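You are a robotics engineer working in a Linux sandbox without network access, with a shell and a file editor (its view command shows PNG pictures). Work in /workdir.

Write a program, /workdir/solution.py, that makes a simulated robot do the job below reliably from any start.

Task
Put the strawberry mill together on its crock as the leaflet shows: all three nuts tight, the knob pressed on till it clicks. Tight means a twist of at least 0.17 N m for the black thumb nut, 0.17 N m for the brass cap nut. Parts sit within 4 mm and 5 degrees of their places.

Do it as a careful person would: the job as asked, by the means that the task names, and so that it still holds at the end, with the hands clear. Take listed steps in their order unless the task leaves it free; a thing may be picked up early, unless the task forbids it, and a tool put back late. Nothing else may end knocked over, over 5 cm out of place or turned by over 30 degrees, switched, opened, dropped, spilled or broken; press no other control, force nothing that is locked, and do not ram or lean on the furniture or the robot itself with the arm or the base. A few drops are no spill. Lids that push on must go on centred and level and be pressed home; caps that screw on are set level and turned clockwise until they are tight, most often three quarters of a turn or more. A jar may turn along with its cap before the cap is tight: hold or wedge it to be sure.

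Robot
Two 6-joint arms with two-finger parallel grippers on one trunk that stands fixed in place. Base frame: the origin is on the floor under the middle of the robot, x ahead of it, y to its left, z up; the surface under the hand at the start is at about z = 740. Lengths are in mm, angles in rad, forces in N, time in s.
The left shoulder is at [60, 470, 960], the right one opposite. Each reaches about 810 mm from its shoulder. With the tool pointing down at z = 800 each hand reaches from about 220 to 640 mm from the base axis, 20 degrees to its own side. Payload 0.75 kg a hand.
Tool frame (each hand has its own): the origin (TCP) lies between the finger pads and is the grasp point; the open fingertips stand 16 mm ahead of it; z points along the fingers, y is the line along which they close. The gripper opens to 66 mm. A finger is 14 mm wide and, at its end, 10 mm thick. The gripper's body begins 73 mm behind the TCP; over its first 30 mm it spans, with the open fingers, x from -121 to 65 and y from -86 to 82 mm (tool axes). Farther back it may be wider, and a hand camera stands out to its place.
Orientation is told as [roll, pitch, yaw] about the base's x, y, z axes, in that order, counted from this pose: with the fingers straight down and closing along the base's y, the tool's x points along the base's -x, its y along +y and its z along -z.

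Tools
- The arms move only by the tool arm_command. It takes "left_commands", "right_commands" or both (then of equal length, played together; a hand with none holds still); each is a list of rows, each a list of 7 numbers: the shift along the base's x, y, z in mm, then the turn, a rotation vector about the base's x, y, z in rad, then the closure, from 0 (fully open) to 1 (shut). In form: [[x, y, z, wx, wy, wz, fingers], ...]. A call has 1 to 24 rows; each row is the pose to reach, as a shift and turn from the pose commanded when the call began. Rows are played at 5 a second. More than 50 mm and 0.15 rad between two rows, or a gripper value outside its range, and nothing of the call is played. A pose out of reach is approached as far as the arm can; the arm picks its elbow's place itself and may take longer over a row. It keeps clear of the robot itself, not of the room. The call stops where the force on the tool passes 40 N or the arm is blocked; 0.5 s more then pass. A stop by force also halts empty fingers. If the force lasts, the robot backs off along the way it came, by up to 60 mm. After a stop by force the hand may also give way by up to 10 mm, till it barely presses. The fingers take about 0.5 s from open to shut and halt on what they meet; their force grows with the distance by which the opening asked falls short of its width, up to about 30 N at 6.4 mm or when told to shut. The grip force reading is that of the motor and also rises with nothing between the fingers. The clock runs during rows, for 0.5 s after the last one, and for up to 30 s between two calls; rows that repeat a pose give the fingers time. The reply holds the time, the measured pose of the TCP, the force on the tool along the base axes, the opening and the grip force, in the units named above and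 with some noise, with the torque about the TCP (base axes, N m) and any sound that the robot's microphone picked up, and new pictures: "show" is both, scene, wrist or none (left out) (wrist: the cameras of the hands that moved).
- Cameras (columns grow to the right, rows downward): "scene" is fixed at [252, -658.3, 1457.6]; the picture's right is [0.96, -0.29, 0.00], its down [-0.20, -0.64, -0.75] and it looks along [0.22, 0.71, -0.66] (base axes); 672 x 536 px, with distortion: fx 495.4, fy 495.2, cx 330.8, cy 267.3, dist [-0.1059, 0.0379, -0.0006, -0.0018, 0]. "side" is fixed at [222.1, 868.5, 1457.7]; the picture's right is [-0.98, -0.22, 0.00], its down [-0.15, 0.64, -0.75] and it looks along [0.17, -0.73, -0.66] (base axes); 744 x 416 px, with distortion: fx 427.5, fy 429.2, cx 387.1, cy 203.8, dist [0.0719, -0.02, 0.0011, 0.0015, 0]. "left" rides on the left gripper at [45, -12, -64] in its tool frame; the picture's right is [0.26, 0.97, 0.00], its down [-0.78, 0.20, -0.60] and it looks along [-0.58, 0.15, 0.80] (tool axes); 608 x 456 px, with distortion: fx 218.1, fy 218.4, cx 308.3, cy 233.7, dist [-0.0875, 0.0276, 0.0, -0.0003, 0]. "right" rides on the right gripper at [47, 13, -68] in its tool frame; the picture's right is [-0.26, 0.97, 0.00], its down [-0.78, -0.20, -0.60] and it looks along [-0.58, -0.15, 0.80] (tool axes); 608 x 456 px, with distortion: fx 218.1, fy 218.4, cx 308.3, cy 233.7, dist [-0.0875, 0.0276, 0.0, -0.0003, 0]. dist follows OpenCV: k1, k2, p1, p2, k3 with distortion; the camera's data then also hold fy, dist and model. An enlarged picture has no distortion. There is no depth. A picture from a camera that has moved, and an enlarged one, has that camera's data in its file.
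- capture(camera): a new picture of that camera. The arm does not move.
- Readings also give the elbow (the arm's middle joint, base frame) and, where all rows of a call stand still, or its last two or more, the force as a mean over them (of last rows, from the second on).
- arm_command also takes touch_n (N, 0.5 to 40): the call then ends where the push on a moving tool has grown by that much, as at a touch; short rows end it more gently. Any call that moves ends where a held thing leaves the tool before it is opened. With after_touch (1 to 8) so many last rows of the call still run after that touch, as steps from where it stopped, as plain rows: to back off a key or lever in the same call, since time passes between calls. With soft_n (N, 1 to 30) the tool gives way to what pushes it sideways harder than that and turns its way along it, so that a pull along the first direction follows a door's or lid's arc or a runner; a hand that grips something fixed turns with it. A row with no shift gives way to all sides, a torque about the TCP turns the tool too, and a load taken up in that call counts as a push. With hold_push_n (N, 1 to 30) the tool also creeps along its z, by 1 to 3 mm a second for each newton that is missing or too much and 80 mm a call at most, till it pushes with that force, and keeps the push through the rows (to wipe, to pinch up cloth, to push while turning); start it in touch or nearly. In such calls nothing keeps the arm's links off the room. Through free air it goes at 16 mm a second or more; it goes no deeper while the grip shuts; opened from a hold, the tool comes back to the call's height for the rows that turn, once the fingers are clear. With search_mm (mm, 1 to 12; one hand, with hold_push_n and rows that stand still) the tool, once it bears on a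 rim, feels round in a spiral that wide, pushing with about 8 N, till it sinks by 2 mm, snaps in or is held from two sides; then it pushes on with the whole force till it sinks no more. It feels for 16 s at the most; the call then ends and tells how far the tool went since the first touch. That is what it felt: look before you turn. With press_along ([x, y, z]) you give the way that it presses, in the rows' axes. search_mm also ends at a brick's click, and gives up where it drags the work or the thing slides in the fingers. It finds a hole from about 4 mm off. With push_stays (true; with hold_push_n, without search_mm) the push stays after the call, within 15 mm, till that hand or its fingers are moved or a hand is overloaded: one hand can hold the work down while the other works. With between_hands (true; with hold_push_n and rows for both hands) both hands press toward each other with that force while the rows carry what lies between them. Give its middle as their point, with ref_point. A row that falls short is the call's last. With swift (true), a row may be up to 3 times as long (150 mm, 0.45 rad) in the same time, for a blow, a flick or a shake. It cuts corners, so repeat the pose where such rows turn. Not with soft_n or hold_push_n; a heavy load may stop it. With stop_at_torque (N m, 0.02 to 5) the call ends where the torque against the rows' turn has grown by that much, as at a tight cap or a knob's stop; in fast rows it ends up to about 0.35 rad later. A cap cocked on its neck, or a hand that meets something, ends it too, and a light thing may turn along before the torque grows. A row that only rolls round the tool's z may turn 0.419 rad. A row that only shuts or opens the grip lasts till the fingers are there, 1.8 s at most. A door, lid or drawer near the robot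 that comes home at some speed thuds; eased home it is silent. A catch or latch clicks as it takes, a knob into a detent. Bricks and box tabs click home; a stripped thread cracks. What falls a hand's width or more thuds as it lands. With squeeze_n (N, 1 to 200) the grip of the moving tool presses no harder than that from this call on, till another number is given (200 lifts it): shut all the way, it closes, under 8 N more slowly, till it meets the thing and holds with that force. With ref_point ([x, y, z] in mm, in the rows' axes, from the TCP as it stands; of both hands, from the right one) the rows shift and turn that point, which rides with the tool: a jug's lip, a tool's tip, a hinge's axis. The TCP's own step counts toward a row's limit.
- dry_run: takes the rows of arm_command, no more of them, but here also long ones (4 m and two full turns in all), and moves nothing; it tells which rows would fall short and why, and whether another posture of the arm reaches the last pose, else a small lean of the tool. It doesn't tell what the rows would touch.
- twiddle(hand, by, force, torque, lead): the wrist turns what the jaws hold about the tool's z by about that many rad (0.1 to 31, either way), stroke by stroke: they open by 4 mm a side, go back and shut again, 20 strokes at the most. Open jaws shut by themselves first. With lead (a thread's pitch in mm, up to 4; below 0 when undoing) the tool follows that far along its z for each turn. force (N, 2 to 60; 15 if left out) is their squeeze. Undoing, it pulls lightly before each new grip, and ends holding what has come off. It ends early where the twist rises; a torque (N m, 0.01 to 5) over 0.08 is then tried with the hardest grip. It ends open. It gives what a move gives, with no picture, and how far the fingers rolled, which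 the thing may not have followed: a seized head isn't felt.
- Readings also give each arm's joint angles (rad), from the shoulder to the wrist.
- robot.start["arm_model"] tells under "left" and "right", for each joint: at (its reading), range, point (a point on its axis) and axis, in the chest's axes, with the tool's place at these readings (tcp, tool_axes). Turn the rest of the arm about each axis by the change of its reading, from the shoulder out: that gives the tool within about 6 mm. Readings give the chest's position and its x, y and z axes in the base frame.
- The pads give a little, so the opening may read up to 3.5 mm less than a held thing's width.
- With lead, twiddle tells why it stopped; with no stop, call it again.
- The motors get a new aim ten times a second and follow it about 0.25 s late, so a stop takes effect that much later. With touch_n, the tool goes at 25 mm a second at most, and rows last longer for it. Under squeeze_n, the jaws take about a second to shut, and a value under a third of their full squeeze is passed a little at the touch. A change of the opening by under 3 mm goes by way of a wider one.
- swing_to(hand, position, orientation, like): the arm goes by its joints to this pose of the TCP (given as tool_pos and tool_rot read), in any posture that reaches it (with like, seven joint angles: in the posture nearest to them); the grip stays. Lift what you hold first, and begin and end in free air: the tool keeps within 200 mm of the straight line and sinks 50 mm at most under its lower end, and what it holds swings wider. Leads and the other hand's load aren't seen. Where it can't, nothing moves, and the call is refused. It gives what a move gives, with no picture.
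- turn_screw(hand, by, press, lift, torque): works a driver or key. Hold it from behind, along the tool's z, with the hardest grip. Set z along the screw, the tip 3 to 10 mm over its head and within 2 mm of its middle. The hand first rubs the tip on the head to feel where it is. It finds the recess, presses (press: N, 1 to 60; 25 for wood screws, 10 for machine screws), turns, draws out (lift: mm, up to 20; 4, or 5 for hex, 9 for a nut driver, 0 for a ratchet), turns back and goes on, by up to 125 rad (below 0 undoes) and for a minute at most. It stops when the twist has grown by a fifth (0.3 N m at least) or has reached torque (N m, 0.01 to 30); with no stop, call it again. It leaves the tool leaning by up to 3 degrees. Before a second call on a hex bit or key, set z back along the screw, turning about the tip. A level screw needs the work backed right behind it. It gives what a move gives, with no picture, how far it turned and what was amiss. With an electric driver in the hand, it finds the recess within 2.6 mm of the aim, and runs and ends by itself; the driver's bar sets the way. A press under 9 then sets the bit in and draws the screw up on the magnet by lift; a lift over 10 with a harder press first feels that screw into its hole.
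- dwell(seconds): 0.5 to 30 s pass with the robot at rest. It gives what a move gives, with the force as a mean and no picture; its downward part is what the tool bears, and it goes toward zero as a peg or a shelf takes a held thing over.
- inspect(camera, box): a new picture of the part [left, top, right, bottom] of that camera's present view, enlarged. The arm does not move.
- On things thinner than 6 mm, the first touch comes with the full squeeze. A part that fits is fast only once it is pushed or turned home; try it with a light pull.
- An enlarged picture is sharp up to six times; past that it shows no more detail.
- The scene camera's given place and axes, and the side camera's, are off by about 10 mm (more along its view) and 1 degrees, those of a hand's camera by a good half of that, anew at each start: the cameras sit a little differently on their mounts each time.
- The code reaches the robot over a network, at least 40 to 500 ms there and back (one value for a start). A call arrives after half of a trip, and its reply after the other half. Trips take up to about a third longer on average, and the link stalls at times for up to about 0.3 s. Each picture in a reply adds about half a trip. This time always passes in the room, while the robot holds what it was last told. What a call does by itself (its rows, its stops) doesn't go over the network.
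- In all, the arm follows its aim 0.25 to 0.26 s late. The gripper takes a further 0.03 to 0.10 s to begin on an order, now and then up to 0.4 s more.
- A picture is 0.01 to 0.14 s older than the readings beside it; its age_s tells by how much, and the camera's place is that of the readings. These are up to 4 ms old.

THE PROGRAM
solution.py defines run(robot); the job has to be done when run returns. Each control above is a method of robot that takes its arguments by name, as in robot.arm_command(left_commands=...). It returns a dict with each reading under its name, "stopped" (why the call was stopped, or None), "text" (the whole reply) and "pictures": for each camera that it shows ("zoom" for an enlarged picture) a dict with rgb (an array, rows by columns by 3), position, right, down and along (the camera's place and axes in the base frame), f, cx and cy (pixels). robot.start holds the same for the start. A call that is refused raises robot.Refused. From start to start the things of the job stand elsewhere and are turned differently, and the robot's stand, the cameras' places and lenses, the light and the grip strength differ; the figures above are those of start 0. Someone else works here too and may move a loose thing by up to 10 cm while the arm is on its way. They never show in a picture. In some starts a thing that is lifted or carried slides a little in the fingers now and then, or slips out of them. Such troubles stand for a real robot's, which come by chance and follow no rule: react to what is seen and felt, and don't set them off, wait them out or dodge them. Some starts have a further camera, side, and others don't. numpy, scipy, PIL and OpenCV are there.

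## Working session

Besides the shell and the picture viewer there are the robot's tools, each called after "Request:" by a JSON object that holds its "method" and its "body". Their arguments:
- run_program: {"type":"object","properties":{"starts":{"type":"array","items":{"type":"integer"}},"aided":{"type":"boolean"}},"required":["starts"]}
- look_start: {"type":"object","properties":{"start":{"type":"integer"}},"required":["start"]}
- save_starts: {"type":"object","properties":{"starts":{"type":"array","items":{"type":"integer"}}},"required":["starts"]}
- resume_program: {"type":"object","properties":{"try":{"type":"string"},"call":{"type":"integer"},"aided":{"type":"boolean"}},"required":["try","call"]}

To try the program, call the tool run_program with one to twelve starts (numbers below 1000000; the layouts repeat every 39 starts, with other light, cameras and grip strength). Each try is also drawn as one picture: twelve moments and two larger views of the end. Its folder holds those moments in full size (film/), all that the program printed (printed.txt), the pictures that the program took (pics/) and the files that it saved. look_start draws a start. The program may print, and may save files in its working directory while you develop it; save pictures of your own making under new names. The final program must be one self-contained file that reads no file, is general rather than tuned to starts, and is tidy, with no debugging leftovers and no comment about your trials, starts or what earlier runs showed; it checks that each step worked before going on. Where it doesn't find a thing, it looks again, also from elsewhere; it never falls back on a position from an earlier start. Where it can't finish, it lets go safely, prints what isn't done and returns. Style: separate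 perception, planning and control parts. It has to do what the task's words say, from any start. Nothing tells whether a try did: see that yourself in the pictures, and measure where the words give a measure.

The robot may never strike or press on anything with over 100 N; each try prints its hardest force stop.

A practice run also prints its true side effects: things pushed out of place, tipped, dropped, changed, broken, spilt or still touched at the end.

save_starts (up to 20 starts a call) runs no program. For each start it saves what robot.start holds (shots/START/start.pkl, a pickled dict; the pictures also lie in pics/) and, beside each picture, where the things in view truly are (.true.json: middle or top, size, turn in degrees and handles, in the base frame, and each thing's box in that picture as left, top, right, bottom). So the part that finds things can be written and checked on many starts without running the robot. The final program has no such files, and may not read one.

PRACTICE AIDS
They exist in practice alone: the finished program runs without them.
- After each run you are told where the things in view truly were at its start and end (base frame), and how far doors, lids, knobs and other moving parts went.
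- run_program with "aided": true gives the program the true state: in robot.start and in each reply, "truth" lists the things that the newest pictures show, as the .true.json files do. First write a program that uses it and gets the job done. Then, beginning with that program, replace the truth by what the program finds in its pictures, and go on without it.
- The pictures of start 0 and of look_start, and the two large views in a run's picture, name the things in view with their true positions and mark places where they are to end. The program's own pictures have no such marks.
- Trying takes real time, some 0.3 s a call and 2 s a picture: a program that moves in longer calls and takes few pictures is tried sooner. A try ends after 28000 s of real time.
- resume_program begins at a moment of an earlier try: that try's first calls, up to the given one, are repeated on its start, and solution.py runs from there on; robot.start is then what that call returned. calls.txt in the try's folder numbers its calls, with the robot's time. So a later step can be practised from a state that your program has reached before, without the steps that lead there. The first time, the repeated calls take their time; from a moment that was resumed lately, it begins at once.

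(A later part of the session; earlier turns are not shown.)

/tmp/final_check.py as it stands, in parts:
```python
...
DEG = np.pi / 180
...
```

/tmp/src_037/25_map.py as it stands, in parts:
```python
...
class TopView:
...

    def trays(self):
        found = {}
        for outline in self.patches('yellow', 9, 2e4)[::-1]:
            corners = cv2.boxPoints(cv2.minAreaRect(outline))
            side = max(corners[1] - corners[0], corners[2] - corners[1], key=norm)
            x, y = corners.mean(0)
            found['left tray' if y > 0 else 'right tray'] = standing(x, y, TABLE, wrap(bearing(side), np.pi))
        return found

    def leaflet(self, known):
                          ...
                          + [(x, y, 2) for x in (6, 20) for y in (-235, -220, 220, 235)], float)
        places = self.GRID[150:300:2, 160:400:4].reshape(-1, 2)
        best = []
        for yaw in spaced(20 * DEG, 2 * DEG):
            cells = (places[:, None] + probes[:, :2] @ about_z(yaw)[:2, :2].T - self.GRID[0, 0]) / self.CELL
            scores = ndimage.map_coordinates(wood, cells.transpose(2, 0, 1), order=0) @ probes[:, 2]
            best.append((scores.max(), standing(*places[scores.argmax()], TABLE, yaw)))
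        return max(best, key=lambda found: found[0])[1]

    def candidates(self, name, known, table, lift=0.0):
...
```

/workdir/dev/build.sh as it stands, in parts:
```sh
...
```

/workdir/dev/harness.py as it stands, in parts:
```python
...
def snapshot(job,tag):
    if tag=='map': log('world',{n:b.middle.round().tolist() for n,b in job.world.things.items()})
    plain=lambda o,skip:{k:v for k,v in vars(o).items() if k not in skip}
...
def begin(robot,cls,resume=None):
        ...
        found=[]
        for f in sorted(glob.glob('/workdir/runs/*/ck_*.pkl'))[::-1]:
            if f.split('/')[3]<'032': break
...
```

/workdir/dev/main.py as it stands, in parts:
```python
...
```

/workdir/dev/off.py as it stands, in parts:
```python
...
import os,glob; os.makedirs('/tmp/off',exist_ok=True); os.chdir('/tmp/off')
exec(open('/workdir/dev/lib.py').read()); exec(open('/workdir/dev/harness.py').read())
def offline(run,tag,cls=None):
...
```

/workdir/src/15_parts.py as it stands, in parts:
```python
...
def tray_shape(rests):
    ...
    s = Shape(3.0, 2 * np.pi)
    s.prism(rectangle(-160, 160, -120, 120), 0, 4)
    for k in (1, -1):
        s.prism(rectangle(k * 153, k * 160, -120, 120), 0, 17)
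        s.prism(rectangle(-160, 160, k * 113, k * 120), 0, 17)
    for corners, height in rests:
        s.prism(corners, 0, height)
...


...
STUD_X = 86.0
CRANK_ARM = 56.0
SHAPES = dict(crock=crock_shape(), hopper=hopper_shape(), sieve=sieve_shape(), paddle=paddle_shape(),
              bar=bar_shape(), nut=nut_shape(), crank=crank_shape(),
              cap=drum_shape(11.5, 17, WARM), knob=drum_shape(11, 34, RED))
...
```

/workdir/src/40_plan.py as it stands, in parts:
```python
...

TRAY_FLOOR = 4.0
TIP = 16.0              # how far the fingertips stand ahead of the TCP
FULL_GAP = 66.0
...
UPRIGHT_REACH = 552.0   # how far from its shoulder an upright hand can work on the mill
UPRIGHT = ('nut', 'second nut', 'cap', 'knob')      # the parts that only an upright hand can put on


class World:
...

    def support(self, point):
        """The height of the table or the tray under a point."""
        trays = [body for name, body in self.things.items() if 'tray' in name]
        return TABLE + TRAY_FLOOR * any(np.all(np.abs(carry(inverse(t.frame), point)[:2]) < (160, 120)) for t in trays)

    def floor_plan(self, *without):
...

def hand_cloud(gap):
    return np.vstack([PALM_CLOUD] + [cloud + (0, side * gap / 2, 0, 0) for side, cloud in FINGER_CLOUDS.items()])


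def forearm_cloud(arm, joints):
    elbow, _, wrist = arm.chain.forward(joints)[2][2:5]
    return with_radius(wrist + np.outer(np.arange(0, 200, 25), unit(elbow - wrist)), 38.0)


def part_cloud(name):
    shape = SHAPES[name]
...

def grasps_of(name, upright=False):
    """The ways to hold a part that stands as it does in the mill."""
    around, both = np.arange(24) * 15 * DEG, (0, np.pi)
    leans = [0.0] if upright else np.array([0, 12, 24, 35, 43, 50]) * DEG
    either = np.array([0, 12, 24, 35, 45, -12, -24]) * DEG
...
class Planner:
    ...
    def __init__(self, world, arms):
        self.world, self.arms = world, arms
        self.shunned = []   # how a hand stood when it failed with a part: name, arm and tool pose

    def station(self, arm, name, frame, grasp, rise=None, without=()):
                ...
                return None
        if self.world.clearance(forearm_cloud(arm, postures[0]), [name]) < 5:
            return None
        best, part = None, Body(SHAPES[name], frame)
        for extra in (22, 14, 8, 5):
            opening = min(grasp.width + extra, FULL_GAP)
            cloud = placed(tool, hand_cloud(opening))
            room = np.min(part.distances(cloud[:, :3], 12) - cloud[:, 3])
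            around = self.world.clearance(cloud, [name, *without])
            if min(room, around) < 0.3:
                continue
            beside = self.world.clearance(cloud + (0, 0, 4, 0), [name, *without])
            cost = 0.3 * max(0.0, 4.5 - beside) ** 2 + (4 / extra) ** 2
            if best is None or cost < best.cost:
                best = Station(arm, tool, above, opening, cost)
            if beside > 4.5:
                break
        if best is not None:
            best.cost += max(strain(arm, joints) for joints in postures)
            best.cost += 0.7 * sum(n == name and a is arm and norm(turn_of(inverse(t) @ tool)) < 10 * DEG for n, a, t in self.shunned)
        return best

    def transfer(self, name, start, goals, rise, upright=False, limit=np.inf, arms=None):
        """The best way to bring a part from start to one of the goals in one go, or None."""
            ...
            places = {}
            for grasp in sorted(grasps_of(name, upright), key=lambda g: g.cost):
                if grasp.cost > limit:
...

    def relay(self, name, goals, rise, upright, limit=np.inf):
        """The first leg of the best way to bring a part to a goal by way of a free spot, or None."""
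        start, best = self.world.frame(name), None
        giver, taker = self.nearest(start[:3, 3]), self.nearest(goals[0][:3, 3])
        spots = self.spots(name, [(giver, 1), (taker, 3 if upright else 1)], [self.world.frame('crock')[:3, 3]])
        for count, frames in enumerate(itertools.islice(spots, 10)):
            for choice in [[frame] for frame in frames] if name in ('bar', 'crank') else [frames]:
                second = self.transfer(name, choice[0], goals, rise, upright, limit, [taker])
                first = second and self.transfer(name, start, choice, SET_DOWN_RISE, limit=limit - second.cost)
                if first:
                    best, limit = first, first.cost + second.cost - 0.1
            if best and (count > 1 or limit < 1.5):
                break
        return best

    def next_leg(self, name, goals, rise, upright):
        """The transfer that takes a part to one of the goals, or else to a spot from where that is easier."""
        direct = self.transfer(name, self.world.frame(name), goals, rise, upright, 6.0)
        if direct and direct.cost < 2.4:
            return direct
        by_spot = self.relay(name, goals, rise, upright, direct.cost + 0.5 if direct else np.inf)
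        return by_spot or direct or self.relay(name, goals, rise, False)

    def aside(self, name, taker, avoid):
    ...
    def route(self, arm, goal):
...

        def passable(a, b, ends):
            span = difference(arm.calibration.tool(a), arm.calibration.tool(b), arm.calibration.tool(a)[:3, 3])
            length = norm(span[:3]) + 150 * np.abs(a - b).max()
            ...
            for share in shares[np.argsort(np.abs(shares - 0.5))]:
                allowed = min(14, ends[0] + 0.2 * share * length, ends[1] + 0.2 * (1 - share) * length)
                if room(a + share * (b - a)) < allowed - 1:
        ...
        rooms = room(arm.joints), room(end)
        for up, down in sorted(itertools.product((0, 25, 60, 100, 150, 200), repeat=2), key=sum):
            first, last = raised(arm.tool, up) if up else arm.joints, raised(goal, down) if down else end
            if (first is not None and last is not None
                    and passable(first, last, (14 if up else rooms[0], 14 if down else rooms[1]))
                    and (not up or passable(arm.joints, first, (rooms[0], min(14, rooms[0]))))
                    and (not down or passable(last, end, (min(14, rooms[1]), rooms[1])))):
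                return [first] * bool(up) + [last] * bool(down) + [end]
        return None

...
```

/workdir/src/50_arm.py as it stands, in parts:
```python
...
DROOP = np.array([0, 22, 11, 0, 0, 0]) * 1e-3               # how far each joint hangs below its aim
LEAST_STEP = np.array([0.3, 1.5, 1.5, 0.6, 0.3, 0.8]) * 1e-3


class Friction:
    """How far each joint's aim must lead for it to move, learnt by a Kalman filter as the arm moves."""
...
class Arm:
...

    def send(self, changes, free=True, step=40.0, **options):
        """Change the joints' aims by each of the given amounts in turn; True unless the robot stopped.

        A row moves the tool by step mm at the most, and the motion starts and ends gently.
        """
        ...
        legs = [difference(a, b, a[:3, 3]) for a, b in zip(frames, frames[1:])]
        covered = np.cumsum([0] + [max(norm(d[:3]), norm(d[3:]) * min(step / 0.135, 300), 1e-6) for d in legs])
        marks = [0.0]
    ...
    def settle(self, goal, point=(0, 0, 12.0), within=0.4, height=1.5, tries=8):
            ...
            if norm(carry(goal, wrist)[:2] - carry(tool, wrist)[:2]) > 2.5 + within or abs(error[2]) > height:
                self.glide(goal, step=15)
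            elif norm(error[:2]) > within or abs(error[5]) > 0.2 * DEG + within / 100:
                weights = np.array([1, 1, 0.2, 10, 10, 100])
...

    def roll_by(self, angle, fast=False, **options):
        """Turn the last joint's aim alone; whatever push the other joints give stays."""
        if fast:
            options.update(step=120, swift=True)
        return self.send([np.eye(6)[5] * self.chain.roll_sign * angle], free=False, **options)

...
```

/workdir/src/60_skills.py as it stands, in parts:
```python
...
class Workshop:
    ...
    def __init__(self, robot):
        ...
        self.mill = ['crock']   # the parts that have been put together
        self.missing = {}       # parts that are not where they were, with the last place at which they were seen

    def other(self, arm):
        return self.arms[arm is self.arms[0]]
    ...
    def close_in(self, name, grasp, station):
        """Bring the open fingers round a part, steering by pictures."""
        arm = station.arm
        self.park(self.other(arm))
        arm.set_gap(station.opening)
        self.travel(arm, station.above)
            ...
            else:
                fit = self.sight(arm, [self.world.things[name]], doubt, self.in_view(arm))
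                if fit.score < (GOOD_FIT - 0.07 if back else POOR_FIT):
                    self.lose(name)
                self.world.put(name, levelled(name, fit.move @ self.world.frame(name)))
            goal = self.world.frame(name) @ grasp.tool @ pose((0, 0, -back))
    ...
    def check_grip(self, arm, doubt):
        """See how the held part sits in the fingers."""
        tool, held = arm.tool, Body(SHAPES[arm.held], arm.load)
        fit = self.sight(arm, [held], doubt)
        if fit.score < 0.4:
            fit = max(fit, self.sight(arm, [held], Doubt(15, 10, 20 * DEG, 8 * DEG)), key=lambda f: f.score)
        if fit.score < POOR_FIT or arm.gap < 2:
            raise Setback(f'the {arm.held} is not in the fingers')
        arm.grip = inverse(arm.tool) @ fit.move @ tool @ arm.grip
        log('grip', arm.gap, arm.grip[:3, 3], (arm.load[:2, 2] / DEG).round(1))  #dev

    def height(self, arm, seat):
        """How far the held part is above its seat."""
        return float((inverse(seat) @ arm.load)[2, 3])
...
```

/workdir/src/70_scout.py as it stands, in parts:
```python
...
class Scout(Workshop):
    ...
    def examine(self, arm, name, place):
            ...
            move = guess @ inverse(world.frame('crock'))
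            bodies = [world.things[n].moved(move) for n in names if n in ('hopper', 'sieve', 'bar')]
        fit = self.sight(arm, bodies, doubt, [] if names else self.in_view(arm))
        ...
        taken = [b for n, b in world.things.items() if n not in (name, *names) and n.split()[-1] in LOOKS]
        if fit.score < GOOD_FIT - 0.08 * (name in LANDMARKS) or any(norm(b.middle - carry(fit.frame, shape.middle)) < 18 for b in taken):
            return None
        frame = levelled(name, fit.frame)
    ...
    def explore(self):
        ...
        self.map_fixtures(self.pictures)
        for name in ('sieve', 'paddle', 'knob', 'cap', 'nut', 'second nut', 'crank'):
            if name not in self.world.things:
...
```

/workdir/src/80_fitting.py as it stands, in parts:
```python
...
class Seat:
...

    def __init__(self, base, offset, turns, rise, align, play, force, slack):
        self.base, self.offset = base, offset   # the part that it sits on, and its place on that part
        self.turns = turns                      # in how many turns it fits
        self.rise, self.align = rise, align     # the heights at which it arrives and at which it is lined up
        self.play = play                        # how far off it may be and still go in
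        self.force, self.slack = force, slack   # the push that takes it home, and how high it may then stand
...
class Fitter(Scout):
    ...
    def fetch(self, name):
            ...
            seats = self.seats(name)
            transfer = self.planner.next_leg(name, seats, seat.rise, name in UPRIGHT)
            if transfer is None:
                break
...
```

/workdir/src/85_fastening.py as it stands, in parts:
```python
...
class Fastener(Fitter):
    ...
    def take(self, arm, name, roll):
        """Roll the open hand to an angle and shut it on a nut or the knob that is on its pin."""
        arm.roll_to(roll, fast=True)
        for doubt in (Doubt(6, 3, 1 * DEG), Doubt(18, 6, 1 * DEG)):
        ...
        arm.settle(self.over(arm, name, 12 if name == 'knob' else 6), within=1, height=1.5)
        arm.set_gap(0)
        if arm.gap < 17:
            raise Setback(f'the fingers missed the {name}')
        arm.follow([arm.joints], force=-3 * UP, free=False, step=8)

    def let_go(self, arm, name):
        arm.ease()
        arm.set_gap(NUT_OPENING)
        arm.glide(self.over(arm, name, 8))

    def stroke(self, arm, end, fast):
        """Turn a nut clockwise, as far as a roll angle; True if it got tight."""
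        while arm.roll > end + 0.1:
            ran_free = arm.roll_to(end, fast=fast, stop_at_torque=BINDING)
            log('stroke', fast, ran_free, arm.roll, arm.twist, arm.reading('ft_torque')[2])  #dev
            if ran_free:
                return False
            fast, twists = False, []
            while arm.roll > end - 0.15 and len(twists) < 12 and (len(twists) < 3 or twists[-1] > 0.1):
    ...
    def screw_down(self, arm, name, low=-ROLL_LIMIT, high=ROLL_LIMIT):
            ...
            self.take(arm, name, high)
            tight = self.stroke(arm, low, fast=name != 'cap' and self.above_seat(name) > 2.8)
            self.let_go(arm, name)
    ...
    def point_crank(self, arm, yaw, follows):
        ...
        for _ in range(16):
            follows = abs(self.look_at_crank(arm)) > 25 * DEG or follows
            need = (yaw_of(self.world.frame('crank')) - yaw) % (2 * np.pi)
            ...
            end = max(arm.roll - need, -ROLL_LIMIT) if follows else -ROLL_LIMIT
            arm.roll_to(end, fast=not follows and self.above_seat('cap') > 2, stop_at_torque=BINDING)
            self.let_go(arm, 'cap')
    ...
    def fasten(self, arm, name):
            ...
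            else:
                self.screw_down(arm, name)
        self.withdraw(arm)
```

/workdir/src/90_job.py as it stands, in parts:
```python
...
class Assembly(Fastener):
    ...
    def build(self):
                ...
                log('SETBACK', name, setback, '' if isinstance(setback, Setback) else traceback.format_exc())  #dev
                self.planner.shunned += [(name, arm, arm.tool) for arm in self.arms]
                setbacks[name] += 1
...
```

```bash
cd /workdir; rm -rf /tmp/src_039; cp -r src /tmp/src_039; cat > /tmp/ed1.py <<'E'
import re
def sub(f,a,b,n=1):
    p='/workdir/'+f; s=open(p).read()
    assert s.count(a)>=1, (f,a)
    assert n!=1 or s.count(a)==1, (f,a,s.count(a))
    open(p,'w').write(s.replace(a,b))
E
cat > /tmp/e.py <<'E'
exec(open('/tmp/ed1.py').read())
sub('dev/harness.py',"{n:b.middle.round().tolist() for","{n:b.frame[:3,3].round().tolist() for")
P='src/40_plan.py'
sub(P,'''    def support(self, point):
        """The height of the table or the tray under a point."""
        trays = [body for name, body in self.things.items() if 'tray' in name]
        return TABLE + TRAY_FLOOR * any(np.all(np.abs(carry(inverse(t.frame), point)[:2]) < (160, 120)) for t in trays)
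''','''    def beyond_trays(self, points):
        """For each tray, how far some points lie outside its edge as seen from above."""
        return [np.max(np.abs(carry(inverse(body.frame), points)[..., :2]) - TRAY_HALF, axis=-1)
                for name, body in self.things.items() if 'tray' in name]

    def support(self, point):
        """The height of the table or the tray under a point."""
        return TABLE + TRAY_FLOOR * any(beyond < 0 for beyond in self.beyond_trays(point))

    def room_to_rims(self, cloud):
        """How far the low points of a cloud keep from the trays' rims."""
        low = cloud[cloud[:, 2] < TABLE + 20, :3]
        return np.min(np.abs(np.add(self.beyond_trays(low), RIM / 2)), initial=99) - RIM / 2
''')
sub('src/15_parts.py','''    s.prism(rectangle(-160, 160, -120, 120), 0, 4)
    for k in (1, -1):
        s.prism(rectangle(k * 153, k * 160, -120, 120), 0, 17)
        s.prism(rectangle(-160, 160, k * 113, k * 120), 0, 17)
''','''    x, y = TRAY_HALF
    s.prism(rectangle(-x, x, -y, y), 0, TRAY_FLOOR)
    for k in (1, -1):
        s.prism(rectangle(k * (x - RIM), k * x, -y, y), 0, 17)
        s.prism(rectangle(-x, x, k * (y - RIM), k * y), 0, 17)
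''')
sub('src/15_parts.py','''CRANK_ARM = 56.0
''','''CRANK_ARM = 56.0
TRAY_HALF, TRAY_FLOOR, RIM = np.array([160.0, 120.0]), 4.0, 7.0
''')
sub(P,'''TRAY_FLOOR = 4.0
''','')
sub(P,'''def hand_cloud(gap):
    return np.vstack([PALM_CLOUD] + [cloud + (0, side * gap / 2, 0, 0) for side, cloud in FINGER_CLOUDS.items()])
''','''def hand_cloud(gap):
    return np.vstack([PALM_CLOUD] + [cloud + (0, side * gap / 2, 0, 0) for side, cloud in FINGER_CLOUDS.items()])


def sweep_cloud(opening, width):
    """The open hand, and the room that its fingertips pass through as they shut on a part."""
    return np.vstack([hand_cloud(opening)] + [cloud[cloud[:, 2] > 6] + (0, side * gap / 2, 0, 0)
                                              for gap in np.arange(width + 5, opening - 2, 8)
                                              for side, cloud in FINGER_CLOUDS.items()])
''')
sub(P,'''        if self.world.clearance(forearm_cloud(arm, postures[0]), [name]) < 5:
            return None
''','''        if self.world.clearance(forearm_cloud(arm, postures[0]), [name]) < 5:
            return None
''')
sub(P,'''            cloud = placed(tool, hand_cloud(opening))
            room = np.min(part.distances(cloud[:, :3], 12) - cloud[:, 3])
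            around = self.world.clearance(cloud, [name, *without])
            if min(room, around) < 0.3:
                continue
            beside = self.world.clearance(cloud + (0, 0, 4, 0), [name, *without])
            cost = 0.3 * max(0.0, 4.5 - beside) ** 2 + (4 / extra) ** 2
            if best is None or cost < best.cost:
                best = Station(arm, tool, above, opening, cost)
            if beside > 4.5:
                break
        if best is not None:
            best.cost += max(strain(arm, joints) for joints in postures)
            best.cost += 0.7 * sum(n == name and a is arm and norm(turn_of(inverse(t) @ tool)) < 10 * DEG for n, a, t in self.shunned)
        return best

    def transfer(self, name, start, goals, rise, upright=False, limit=np.inf, arms=None):''','''            hand, cloud = placed(tool, hand_cloud(opening)), placed(tool, sweep_cloud(opening, grasp.width))
            if (np.min(part.distances(hand[:, :3], 12) - hand[:, 3]) < 0.3
                    or self.world.clearance(cloud, [name, *without], 5) < 0.3
                    or self.world.clearance(placed(above, hand_cloud(opening)), [name, *without], 5) < 4):
                continue
            beside = self.world.clearance(cloud + (0, 0, 4, 0), [name, *without], 5)
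            crowding = 0.3 * max(0.0, 4.5 - beside) ** 2 + 0.025 * max(0.0, 11 - self.world.room_to_rims(cloud)) ** 2
            if best is None or crowding + (4 / extra) ** 2 < best.cost:
                best = Station(arm, tool, above, opening, crowding + (4 / extra) ** 2)
            if crowding < 0.05:
                break
        if best is not None:
            best.cost += max(strain(arm, joints) for joints in postures)
            best.cost += sum(n == name and s.arm is arm and norm(turn_of(inverse(s.tool) @ tool)) < 20 * DEG
                             and norm(s.tool[:3, 3] - tool[:3, 3]) < 30 for n, s in self.shunned)
        return best

    def transfer(self, name, start, goals, rise, lean=ANY_LEAN, limit=np.inf, arms=None):''')
sub(P,"for grasp in sorted(grasps_of(name, upright), key=lambda g: g.cost):","for grasp in sorted((g for g in grasps_of(name) if abs(g.lean) <= lean), key=lambda g: g.cost):")
sub(P,'''def grasps_of(name, upright=False):''','''def grasps_of(name):''')
sub(P,"leans = [0.0] if upright else np.array([0, 12, 24, 35, 43, 50]) * DEG","leans = np.array([0, 12, 24, 35, 43, 50]) * DEG")
sub(P,'''      # the parts that only an upright hand can put on
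''','''      # the parts that only an upright hand can put on
ANY_LEAN = np.pi
''')
sub(P,"self.shunned = []   # how a hand stood when it failed with a part: name, arm and tool pose","self.shunned = []   # the parts' names and the stations at which picking them went wrong")
sub(P,'''    def relay(self, name, goals, rise, upright, limit=np.inf):
        """The first leg of the best way to bring a part to a goal by way of a free spot, or None."""
        start, best = self.world.frame(name), None
        giver, taker = self.nearest(start[:3, 3]), self.nearest(goals[0][:3, 3])
        spots = self.spots(name, [(giver, 1), (taker, 3 if upright else 1)], [self.world.frame('crock')[:3, 3]])
        for count, frames in enumerate(itertools.islice(spots, 10)):
            for choice in [[frame] for frame in frames] if name in ('bar', 'crank') else [frames]:
                second = self.transfer(name, choice[0], goals, rise, upright, limit, [taker])
                first = second and self.transfer(name, start, choice, SET_DOWN_RISE, limit=limit - second.cost)
                if first:
                    best, limit = first, first.cost + second.cost - 0.1
            if best and (count > 1 or limit < 1.5):
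                break
        return best

    def next_leg(self, name, goals, rise, upright):
        """The transfer that takes a part to one of the goals, or else to a spot from where that is easier."""
        direct = self.transfer(name, self.world.frame(name), goals, rise, upright, 6.0)
        if direct and direct.cost < 2.4:
            return direct
        by_spot = self.relay(name, goals, rise, upright, direct.cost + 0.5 if direct else np.inf)
        return by_spot or direct or self.relay(name, goals, rise, False)
''','''    def relay(self, name, goals, rise, lean, limit=np.inf):
        """The first leg of the best way to bring a part to a goal by way of a free spot, or None.

        The first leg is the less delicate one, so its cost counts half.
        """
        start, best = self.world.frame(name), None
        giver, taker = self.nearest(start[:3, 3]), self.nearest(goals[0][:3, 3])
        spots = self.spots(name, [(giver, 1), (taker, 1 if lean == ANY_LEAN else 3)], [self.world.frame('crock')[:3, 3]])
        spots = (frames for frames in spots if norm(frames[0][:3, 3] - start[:3, 3]) > 30)
        for count, frames in enumerate(itertools.islice(spots, 10)):
            for choice in [[frame] for frame in frames] if name in ('bar', 'crank') else [frames]:
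                second = self.transfer(name, choice[0], goals, rise, lean, limit, [taker])
                first = second and self.transfer(name, start, choice, SET_DOWN_RISE, limit=2 * (limit - second.cost))
                if first:
                    best, limit = first, first.cost / 2 + second.cost - 0.1
            if best and (count > 1 or limit < 1.5):
                break
        return best

    def next_leg(self, name, goals, rise, lean):
        """The transfer that takes a part to one of the goals, or else to a spot from where that is easier."""
        start = self.world.frame(name)
        direct = self.transfer(name, start, goals, rise, lean, 8.0)
        if direct and direct.cost < 2.4:
            return direct
        return (self.relay(name, goals, rise, lean, direct.cost - 0.4 if direct else np.inf) or direct
                or lean and self.transfer(name, start, goals, rise) or self.relay(name, goals, rise, ANY_LEAN))
''')
sub(P,'''        def passable(a, b, ends):
''','''        def passable(a, b, ends, margin, growth):
''')
sub(P,"allowed = min(14, ends[0] + 0.2 * share * length, ends[1] + 0.2 * (1 - share) * length)","allowed = min(margin, ends[0] + growth * share * length, ends[1] + growth * (1 - share) * length)")
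sub(P,'''        for up, down in sorted(itertools.product((0, 25, 60, 100, 150, 200), repeat=2), key=sum):
            first, last = raised(arm.tool, up) if up else arm.joints, raised(goal, down) if down else end
            if (first is not None and last is not None
                    and passable(first, last, (14 if up else rooms[0], 14 if down else rooms[1]))
                    and (not up or passable(arm.joints, first, (rooms[0], min(14, rooms[0]))))
                    and (not down or passable(last, end, (min(14, rooms[1]), rooms[1])))):
                return [first] * bool(up) + [last] * bool(down) + [end]
''','''        heights = sorted(itertools.product((0, 25, 60, 100, 150, 200), repeat=2), key=sum)
        for (across, upright), (up, down) in itertools.product(((14, 14), (9, 2)), heights):
            first, last = raised(arm.tool, up) if up else arm.joints, raised(goal, down) if down else end
            if (first is not None and last is not None
                    and passable(first, last, (across if up else rooms[0], across if down else rooms[1]), across, 0.2)
                    and (not up or passable(arm.joints, first, (rooms[0], upright), upright, 0))
                    and (not down or passable(last, end, (upright, rooms[1]), upright, 0))):
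                return [first] * bool(up) + [last] * bool(down) + [end]
''')
A='src/50_arm.py'
sub(A,"def send(self, changes, free=True, step=40.0, **options):","def send(self, changes, free=True, step=40.0, sweep=0.135, **options):")
sub(A,"A row moves the tool by step mm at the most, and the motion starts and ends gently.","A row moves the tool by step mm and turns it by sweep at the most, and the motion starts and ends gently.")
sub(A,"norm(d[3:]) * min(step / 0.135, 300), 1e-6)","norm(d[3:]) * step / sweep, 1e-6)")
sub(A,'''    def roll_by(self, angle, fast=False, **options):
        """Turn the last joint's aim alone; whatever push the other joints give stays."""
        if fast:
            options.update(step=120, swift=True)
''','''    def roll_by(self, angle, **options):
        """Turn the last joint's aim alone; whatever push the other joints give stays."""
''')
sub(A,'''LEAST_STEP = np.array([0.3, 1.5, 1.5, 0.6, 0.3, 0.8]) * 1e-3
''','''LEAST_STEP = np.array([0.3, 1.5, 1.5, 0.6, 0.3, 0.8]) * 1e-3
FAST, SLOW = dict(step=120, sweep=0.4, swift=True), dict(step=18, sweep=0.06)     # paces at which the hand rolls
TOUCH = 13.0            # an upward force that the joints' friction does not explain
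''')
sub(A,'''                self.glide(goal, step=15)
            elif''','''                if not self.glide(goal, step=15) or self.reading('contact_force')[2] > TOUCH:
                    raise Setback('the hand cannot get to its place')
            elif''')
F='src/85_fastening.py'
sub(F,'''    def stroke(self, arm, end, fast):''','''    def stroke(self, arm, end, pace):''')
sub(F,"arm.roll_to(end, fast=fast, stop_at_torque=BINDING)","arm.roll_to(end, stop_at_torque=BINDING, **pace)")
sub(F,"log('stroke', fast,","log('stroke', pace is FAST,")
sub(F,"fast, twists = False, []","pace, twists = SLOW, []")
sub(F,"self.stroke(arm, low, fast=name != 'cap' and self.above_seat(name) > 2.8)","self.stroke(arm, low, FAST if name != 'cap' and self.above_seat(name) > 2.8 else SLOW)")
sub(F,"arm.roll_to(end, fast=not follows and self.above_seat('cap') > 2, stop_at_torque=BINDING)","arm.roll_to(end, stop_at_torque=BINDING, **FAST if not follows and self.above_seat('cap') > 2 else {})")
sub(F,", fast=True)",", **FAST)",0)
sub(F,'''                self.screw_down(arm, name)
        self.withdraw(arm)
''','''                self.screw_down(arm, name)
        self.withdraw(arm)
        if name != 'knob' and self.view_from(arm, self.world.things['bar'].middle, 130, 5):
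            self.look_at_mill(arm, Doubt(14, 5, 1 * DEG, 8 * DEG))
''')
S='src/60_skills.py'
sub(S,'''        arm = station.arm
        self.park(self.other(arm))
''','''        arm, self.latest = station.arm, (name, station)
        self.park(self.other(arm))
''')
sub(S,'''last place at which they were seen
''','''last place at which they were seen
        self.latest = None      # the last part that a hand went for, and the station
''')
sub(S,'''                fit = self.sight(arm, [self.world.things[name]], doubt, self.in_view(arm))
                if fit.score < (GOOD_FIT - 0.07 if back else POOR_FIT):
                    self.lose(name)
''','''                part = self.world.things[name]
                fit = self.sight(arm, [part], doubt, self.in_view(arm))
                as_expected = norm(carry(fit.move, part.middle) - part.middle) < 4 and norm(turn_of(fit.move)) < 4 * DEG
                if fit.score < (POOR_FIT - 0.06 if as_expected else GOOD_FIT - 0.07 if back else POOR_FIT):
                    self.lose(name)
''')
sub(S,'''        arm.set_gap(0)
        log('shut', arm.gap, grasp.width)  #dev
        if not -4.5 < arm.gap - grasp.width < 3:
''','''        if norm(carry(arm.tool, (0, 0, 12)) - carry(goal, (0, 0, 12))) > 3:
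            raise Setback(f'the fingers do not get round the {name}')
        arm.set_gap(0)
        log('shut', arm.gap, grasp.width)  #dev
        if not -4.5 < arm.gap - grasp.width < (2.0 if name == 'crock' else 1.0):
''')
sub(S,'''        """See how the held part sits in the fingers."""
        tool, held = arm.tool, Body(SHAPES[arm.held], arm.load)
        fit = self.sight(arm, [held], doubt)
        if fit.score < 0.4:
            fit = max(fit, self.sight(arm, [held], Doubt(15, 10, 20 * DEG, 8 * DEG)), key=lambda f: f.score)
        if fit.score < POOR_FIT or arm.gap < 2:
            raise Setback(f'the {arm.held} is not in the fingers')
''','''        """See how the held part sits in the fingers."""
        tool, held = arm.tool, Body(SHAPES[arm.held], arm.load)
        blockers = self.in_view(arm)[1:] if arm.held in ('sieve', 'paddle') else []
        if arm.gap > 2 and len(visible_edges(arm.lens_at(tool), [held], blockers + fingers_at(tool, arm.gap))) < 60:
            return
        fit = self.sight(arm, [held], doubt, blockers)
        if fit.score < 0.4:
            wide = self.sight(arm, [held], Doubt(15, 10, 20 * DEG, 8 * DEG), blockers)
            fit = wide if wide.score > max(fit.score + 0.05, POOR_FIT + 0.05) else fit
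        if fit.score < POOR_FIT - 0.04 or arm.gap < 2:
            raise Setback(f'the {arm.held} is not in the fingers')
''')
T='src/80_fitting.py'
sub(T,"def __init__(self, base, offset, turns, rise, align, play, force, slack):","def __init__(self, base, offset, turns, lean, rise, align, play, force, slack):")
sub(T,'''        self.turns = turns                      # in how many turns it fits
''','''        self.turns = turns                      # in how many turns it fits
        self.lean = lean                        # how far the hand that brings it may lean
''')
s=open('/workdir/'+T).read()
for n,l in (('hopper','ANY_LEAN'),('sieve','25 * DEG'),('paddle','25 * DEG'),('bar','ANY_LEAN'),('nut','0'),('second nut','0'),('crank','ANY_LEAN'),('cap','0'),('knob','0')):
    s,k=re.subn(r"('%s': Seat\('\w+', \([^)]*\), \d+, )"%n,lambda m:m[1]+l+', ',s); assert k==1,n
open('/workdir/'+T,'w').write(s)
sub(T,"seat.rise, name in UPRIGHT)\n            if transfer is None:","seat.rise, seat.lean)\n            if not transfer:")
sub(T,'''            arm.ease()
            height += 3.5
''','''            arm.ease()
            if height > seat.align + 12:
                break
            height += 3.5
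''')
sub('src/90_job.py',"                self.planner.shunned += [(name, arm, arm.tool) for arm in self.arms]\n","                self.planner.shunned += [self.latest] if self.latest else []\n                self.latest = None\n")
C='src/70_scout.py'
sub(C,"if n in ('hopper', 'sieve', 'bar')]","if n in ('hopper', 'bar')]")
E
python /tmp/e.py && dev/build.sh dev/harness.py dev/main.py && grep -n "SEATS = " -A9 src/80_fitting.py; grep -n "locate hopper+" runs/039_start2/log.txt | sed -n '5,30p' | cut -c1-120
```

```text
2895 solution.py
19:SEATS = {'hopper': Seat('crock', (0, 0, 60), 2, ANY_LEAN, 60, 10, 1.5, 3, 3.0),
20-         'sieve': Seat('hopper', (0, 0, 3), 24, 25 * DEG, 62, 8, 1.5, 3, 3.0),
21-         'paddle': Seat('sieve', (0, 0, 3), 24, 25 * DEG, 62, 21, 1.3, 3, 3.5),
22-         'bar': Seat('hopper', (0, 0, 48.6), 2, ANY_LEAN, 36, 25, 0.9, 8, 3.0),
23-         'nut': Seat('hopper', (STUD_X, 0, 54.6), 24, 0, 45, 11, 1.0, 3, 6.0),
24-         'second nut': Seat('hopper', (-STUD_X, 0, 54.6), 24, 0, 45, 11, 1.0, 3, 6.0),
25-         'crank': Seat('paddle', (0, 0, 52), 6, ANY_LEAN, 28, 11, 0.6, 2, 3.0),
26-         'cap': Seat('paddle', (0, 0, 60), 24, 0, 42, 11, 1.0, 3, 6.0),
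27-         'knob': Seat('crank', (CRANK_ARM, 0, 8), 24, 0, 62, 22, 1.0, 3, 14.0)}
28-SCREWS = ('nut', 'second nut', 'cap')
336:[551] locate hopper+sieve+bar 0.05 400 [ 23.5   4.5  -1.4  -0.5   0.6 -26.2] 1.35
338:[580] locate hopper+sieve+bar 0.33 400 [ 2.4 -0.9 -1.  -0.2 -0.6 81.6] 1.43
339:[582] locate hopper+sieve+bar 0.04 400 [-19.9  22.2 -24.1  -0.2   0.6  89.2] 1.69
340:[584] locate hopper+sieve+bar 0.05 400 [-10.8 -37.2 -26.7  -0.4   0.8  87.2] 1.41
341:[586] locate hopper+sieve+bar 0.04 400 [-15.6 -13.6 -15.7  -0.7  -0.8 -36.3] 1.43
343:[612] locate hopper+sieve+bar 0.34 400 [ 2.5  1.8 -0.9 -0.1 -0.7 81.7] 1.51
344:[614] locate hopper+sieve+bar 0.02 400 [-16.  -21.6 -28.    0.2   0.5  91.1] 1.44
345:[616] locate hopper+sieve+bar 0.07 360 [ 10.1 -10.5  15.2  -0.6  -0.   -8.8] 1.42
346:[619] locate hopper+sieve+bar 0.05 400 [ 32.5  30.2  -2.8   1.4  -1.6 -18.8] 1.34
349:[628] locate hopper+sieve+bar 0.34 400 [ 2.3 -0.9 -0.7 -0.3 -0.4 81.6] 1.33
350:[630] locate hopper+sieve+bar 0.06 400 [ 24.   -0.    0.6   0.9  -0.6 -27.3] 1.32
352:[659] locate hopper+sieve+bar 0.39 400 [ 2.   1.8 -0.8 -0.  -0.5 81.7] 1.48
364:[674] locate hopper+bar 0.45 400 [-1.9 -2.   0.1  0.1 -0.1 -0.2] 0.34
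428:[815] locate hopper+bar 0.47 255 [-0.3  0.5 -0.4  0.1 -0.3 -0.8] 0.23
471:[880] locate hopper+bar 0.47 296 [-0.2  0.1  0.1  0.2  0.  -0.1] 0.37
570:[1107] locate hopper+bar 0.52 290 [ 0.4 -0.1 -0.  -0.2 -0.1  0.3] 0.26
```

```bash
cd /workdir; cat > /tmp/e.py <<'E'
exec(open('/tmp/ed1.py').read())
C='src/70_scout.py'
sub(C,'''        if fit.score < GOOD_FIT - 0.08 * (name in LANDMARKS) or any(norm(b.middle - carry(fit.frame, shape.middle)) < 18 for b in taken):
''','''        least = POOR_FIT if len(names) > 1 else GOOD_FIT - 0.08 * (name in LANDMARKS)
        if fit.score < least or any(norm(b.middle - carry(fit.frame, shape.middle)) < 18 for b in taken):
''')
M='src/25_map.py'
sub(M,'''    def trays(self):
        found = {}
        for outline in self.patches('yellow', 9, 2e4)[::-1]:
            corners = cv2.boxPoints(cv2.minAreaRect(outline))
            side = max(corners[1] - corners[0], corners[2] - corners[1], key=norm)
            x, y = corners.mean(0)
            found['left tray' if y > 0 else 'right tray'] = standing(x, y, TABLE, wrap(bearing(side), np.pi))
        return found
''','''    def best_match(self, signs, probes, places, yaws):
        """The pose at which some probes (x, y, weight) agree best with a map of values from -1 to 1."""
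        best = []
        for yaw in yaws:
            cells = (places[:, None] + probes[:, :2] @ about_z(yaw)[:2, :2].T - self.GRID[0, 0]) / self.CELL
            scores = ndimage.map_coordinates(signs, cells.transpose(2, 0, 1), order=1) @ probes[:, 2]
            best.append((scores.max(), standing(*places[scores.argmax()], TABLE, yaw)))
        return max(best, key=lambda found: found[0])[1]

    def trays(self):
        """The poses of the trays, told by their yellow edges on the wood."""
        share, seen = self.share('yellow', 9)
        yellow, found = np.where(seen, 2 * share - 1, 0), {}
        probes = np.array([(*point, np.sign(-out)) for out in (-8, -3, 3, 8) for a, b in itertools.pairwise(
            2 * rectangle(*np.outer(TRAY_HALF + out, (-1, 1)).ravel())) for point in np.linspace(a, b, 20)])
        for outline in self.patches('yellow', 9, 2e4)[::-1]:
            corners = cv2.boxPoints(cv2.minAreaRect(outline))
            side = max(corners[1] - corners[0], corners[2] - corners[1], key=norm)
            places = corners.mean(0) + list(itertools.product(spaced(16, 1), repeat=2))
            tray = self.best_match(yellow, probes, places, wrap(bearing(side), np.pi) + spaced(4 * DEG, 0.4 * DEG))
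            found['left tray' if tray[1, 3] > 0 else 'right tray'] = tray
        return found
''')
sub(M,'''        places = self.GRID[150:300:2, 160:400:4].reshape(-1, 2)
        best = []
        for yaw in spaced(20 * DEG, 2 * DEG):
            cells = (places[:, None] + probes[:, :2] @ about_z(yaw)[:2, :2].T - self.GRID[0, 0]) / self.CELL
            scores = ndimage.map_coordinates(wood, cells.transpose(2, 0, 1), order=0) @ probes[:, 2]
            best.append((scores.max(), standing(*places[scores.argmax()], TABLE, yaw)))
        return max(best, key=lambda found: found[0])[1]
''','''        return self.best_match(wood, probes, self.GRID[150:300:2, 160:400:4].reshape(-1, 2), spaced(20 * DEG, 2 * DEG))
''')
sub(M,'''        probes = np.array([(*point, np.sign(-out)) for out in (-8, -3, 3, 8) for a, b in itertools.pairwise(
            2 * rectangle(*np.outer(TRAY_HALF + out, (-1, 1)).ravel())) for point in np.linspace(a, b, 20)])
''','''        edge = np.vstack([np.linspace(a, (-a[1], a[0]), 24) for a in rectangle(-1, 1, -1, 1)])
        probes = np.vstack([np.c_[edge * (TRAY_HALF + out), np.full(len(edge), np.sign(-out))] for out in (-8, -3, 3, 8)])
''')
E
python /tmp/e.py && dev/build.sh dev/harness.py dev/main.py; cat dev/lib.py | head -30; ls runs/039_start6/pics | head -30 | tr '\n' ' '
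```

```text
2904 solution.py
import glob,pickle,json,sys,time
exec(''.join(open(f).read() for f in sorted(glob.glob('/workdir/src/*.py'))))
np.set_printoptions(linewidth=200,suppress=True,precision=2)
def tile(ims,cols,out='/workdir/view/a.png'):
    h=max(i.shape[0] for i in ims);w=max(i.shape[1] for i in ims)
    W=np.zeros((h*((len(ims)+cols-1)//cols),w*cols,3),np.uint8)
    for k,i in enumerate(ims): W[(k//cols)*h:(k//cols)*h+i.shape[0],(k%cols)*w:(k%cols)*w+i.shape[1]]=i
    cv2.imwrite(out,W)
def draw(pic,bodies=(),blockers=(),sc=1,col=(0,255,0),im=None,text=None):
    if im is None:
        im=(255*(pic.rgb[:,:,::-1]/255.)**0.75).astype(np.uint8)
        if sc!=1: im=cv2.resize(im,None,fx=sc,fy=sc,interpolation=cv2.INTER_CUBIC if sc>1 else cv2.INTER_AREA)
    if len(bodies):
        P=visible_edges(pic,bodies,blockers,500)[:,:3]
        for u,v in np.round((pic.project(P)+0.5)*sc-0.5).astype(int): im[min(v,im.shape[0]-1),max(u-1,0):u+1]=col
    if text: cv2.putText(im,text,(3,14),0,.5,(0,0,0),3); cv2.putText(im,text,(3,14),0,.5,(255,255,255),1)
    return im
def unpack(r):
    r=dict(r); r['pictures']={k:{**{a:b for a,b in p.items() if a!='png'},'rgb':cv2.imdecode(np.frombuffer(p['png'],np.uint8),1)} for k,p in r['pictures'].items()}
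    return r
NAMES={'stoneware crock':'crock','mill hopper':'hopper','sieve disc':'sieve','mill paddle':'paddle','red bridge bar':'bar','mill crank':'crank','black thumb nut':'nut','brass cap nut':'cap','red crank knob':'knob','yellow hopper tray':'tray','yellow crank tray':'tray','mill leaflet':'leaflet'}
def true_frame(t):
    F=standing(t['centre'][0],t['centre'][1],t['foot_top_z'][0],t['yaw']*DEG)
    return F@pose([-26.7,0,0]) if t['name']=='mill crank' else F
def load(run):
    """arms, pictures (with .side, .zoom, .gap), truth"""
    log=pickle.load(open(f'/workdir/runs/{run}/rec.pkl','rb'))
    class R: start=unpack(log[0][2])
    link=Link(R); arms={s:Arm(link,s) for s in('left','right')}; pics=[]; T={}
    for n,(name,k,r) in enumerate(log):
000_left.json 000_left.png 000_right.json 000_right.png 000_scene.json 000_scene.png 000_side.json 000_side.png 005_left.json 005_left.png 007_left.json 007_left.png 010_left.json 010_left.png 012_left.json 012_left.png 014_left.json 014_left.png 019_right.json 019_right.png 022_right.json 022_right.png 024_right.json 024_right.png 027_right.json 027_right.png 029_right.json 029_right.png 033_zoom.json 033_zoom.png 
```

```bash
cd /workdir; cat > dev/tr2.py <<'E'
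exec(open('/workdir/dev/off.py').read())
from PIL import Image
def survey_pictures(run,job,count=10):
    L=pickle.load(open(f'/workdir/runs/{run}/rec.pkl','rb')); pics=[]; T={}
    for k,(n,a,r) in enumerate(L[:110]):
        for t in r.get('truth',[]): T.setdefault(t['name'],t)
        if n=='capture' and len(pics)<count:
            side=a['camera']; A=job.arms[side=='right']; d=dict(r['pictures'][side]); d['rgb']=np.array(Image.open(f'/workdir/runs/{run}/pics/{k:03d}_{side}.png').convert('RGB'))
            p=Picture(d); p.side=side; p.joints=np.array(r[side+'_joint angles'])[A.chain.used]; pics.append(p)
    return pics,T
if __name__=='__main__':
  for run in sys.argv[1:]:
    job=offline(run,'hop'); pics,T=survey_pictures(run,job); t=time.process_time(); V=job.top_view(pics); out=[]
    for n,F in V.trays().items():
        t_=T['yellow hopper tray' if n[0]=='l' else 'yellow crank tray']
        out.append((n[0],(F[:2,3]-t_['centre'][:2]).round(1).tolist(),round(float((yaw_of(F)/DEG-t_['yaw']-90+90)%180-90),1)))
    print(run,out,V.leaflet(job.world.others('leaflet'))[:2,3],T['mill leaflet']['centre'][:2],round(time.process_time()-t,1))
E
python dev/tr2.py 039_start{1,2,4,5,6,7,8,9}; python dev/trays.py 039
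```

```text
9_start1 ([2.5, -2.8], -0.6) ([2.5, -5.0], 0.0) [-1.0, -3.0] [-1.0, -2.0] [-1.0, -3.0]
9_start2 ([4.8, -3.0], -0.3) ([1.2, -4.2], -0.3) [-1.0, -4.0] [0.0, -5.0] [-0.0, -2.0]
9_start4 ([-1.4, -0.6], 1.0) ([1.2, 0.0], 0.0) [-0.0, -0.0] [0.0, -0.0] [-1.0, -0.0]
9_start5 ([1.8, -2.7], 0.5) ([1.0, -2.7], 0.0) [1.0, -2.0] [0.0, 0.0] [-1.0, -1.0]
9_start6 ([7.3, -1.8], -0.2) ([-2.5, -2.5], 0.0) [6.0, -1.0] [6.0, -0.0] [6.0, -0.0]
9_start7 ([7.3, -3.7], -0.3) ([5.0, -5.0], 0.0) [2.0, -6.0] [1.0, -5.0] [2.0, -6.0]
9_start8 ([1.5, 0.2], 0.9) ([7.5, 2.5], 0.0) [4.0, 2.0] [4.0, 1.0] [4.0, 1.0]
9_start9 ([0.5, 3.2], 0.8) ([7.6, 1.5], 0.0) [6.0, 4.0] [7.0, 3.0] [6.0, 4.0]Traceback (most recent call last):
  File "/workdir/dev/tr2.py", line 13, in <module>
    job=offline(run,'hop'); pics,T=survey_pictures(run,job); t=time.process_time(); V=job.top_view(pics); out=[]
                                   ~~~~~~~~~~~~~~~^^^^^^^^^
  File "/workdir/dev/tr2.py", line 8, in survey_pictures
    side=a['camera']; A=job.arms[side=='right']; d=dict(r['pictures'][side]); d['rgb']=np.array(Image.open(f'/workdir/runs/{run}/pics/{k:03d}_{side}.png').convert('RGB'))
                                                                                                ~~~~~~~~~~^^^^^^^^^^^^^^^^^^^^^^^^^^^^^^^^^^^^^^^^^^^^^^^^
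    fp = builtins.open(filename, "rb")
FileNotFoundError: [Errno 2] No such file or directory: '/workdir/runs/039_start1/pics/004_left.png'
```

```bash
cd /workdir; sed -i "s/{k:03d}_{side}/{k+1:03d}_{side}/" dev/tr2.py; head -8 runs/039_start1/calls.txt | cut -c1-100; python dev/tr2.py 039_start{1,2,4,5,6,7,8,9}
```

```text
1 3.3 s arm_command
2 4.2 s arm_command
3 7.6 s arm_command
4 7.8 s capture
5 10.8 s arm_command
6 11.0 s capture
7 14.1 s arm_command
8 14.3 s captureTraceback (most recent call last):
  File "/workdir/dev/tr2.py", line 13, in <module>
    job=offline(run,'hop'); pics,T=survey_pictures(run,job); t=time.process_time(); V=job.top_view(pics); out=[]
                                   ~~~~~~~~~~~~~~~^^^^^^^^^
  File "/workdir/dev/tr2.py", line 9, in survey_pictures
    p=Picture(d); p.side=side; p.joints=np.array(r[side+'_joint angles'])[A.chain.used]; pics.append(p)
                                                 ~^^^^^^^^^^^^^^^^^^^^^^
KeyError: 'left_joint angles'
```

```bash
cd /workdir; sed -i "s/np.array(r\[side+'_joint angles'\])/np.array(L[k-1][2][side+'_joint angles'])/" dev/tr2.py; python dev/tr2.py 039_start{1,2,4,5,6,7,8,9}
```

```text
Traceback (most recent call last):
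  File "/workdir/dev/tr2.py", line 13, in <module>
    job=offline(run,'hop'); pics,T=survey_pictures(run,job); t=time.process_time(); V=job.top_view(pics); out=[]
                                   ~~~~~~~~~~~~~~~^^^^^^^^^
  File "/workdir/dev/tr2.py", line 8, in survey_pictures
    side=a['camera']; A=job.arms[side=='right']; d=dict(r['pictures'][side]); d['rgb']=np.array(Image.open(f'/workdir/runs/{run}/pics/{k+1:03d}_{side}.png').convert('RGB'))
                                                                                                ~~~~~~~~~~^^^^^^^^^^^^^^^^^^^^^^^^^^^^^^^^^^^^^^^^^^^^^^^^^^
FileNotFoundError: [Errno 2] No such file or directory: '/workdir/runs/039_start1/pics/009_left.png'
```

```bash
cd /workdir; python - <<'E'
s=open('dev/tr2.py').read()
s=s.replace("Image.open(f'/workdir/runs/{run}/pics/{k+1:03d}_{side}.png')","Image.open(files[len(pics)])").replace("pics=[]; T={}","pics=[]; T={}; files=[f for f in sorted(glob.glob(f'/workdir/runs/{run}/pics/0[0-9][0-9]_*t.png')) if '/000_' not in f]")
open('dev/tr2.py','w').write(s)
E
python dev/tr2.py 039_start{1,2,4,5,6,7,8,9}
```

```text
039_start1 [('l', [1.5, -1.7], -0.4), ('r', [-1.5, -6.0], -0.4)] [730.  10.] [828.0, 21.0] 2.7
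039_start2 [('l', [4.9, -3.0], -0.7), ('r', [0.8, -2.8], 0.1)] [670. 190.] [763.0, 185.0] 2.0
039_start4 [('r', [0.2, -2.0], 0.0), ('l', [-1.0, -0.4], 1.1)] [655.  50.] [756.0, 39.0] 2.0
039_start5 [('l', [2.0, -1.9], 0.4), ('r', [-2.0, -3.5], 0.0)] [655.  80.] [749.0, 82.0] 2.0
039_start6 [('l', [3.9, -1.4], -0.0), ('r', [10.5, -1.2], 0.8)] [705.  20.] [799.0, 24.0] 2.0
039_start7 [('l', [3.4, -3.0], 0.5), ('r', [5.0, -6.0], 0.4)] [760.  30.] [855.0, 41.0] 2.0
039_start8 [('l', [-1.0, 1.5], 1.0), ('r', [3.2, 2.5], -0.4)] [780. -60.] [877.0, -60.0] 2.0
039_start9 [('l', [0.4, 2.8], 0.6), ('r', [5.6, -1.4], 0.1)] [705.  40.] [801.0, 35.0] 2.0
```

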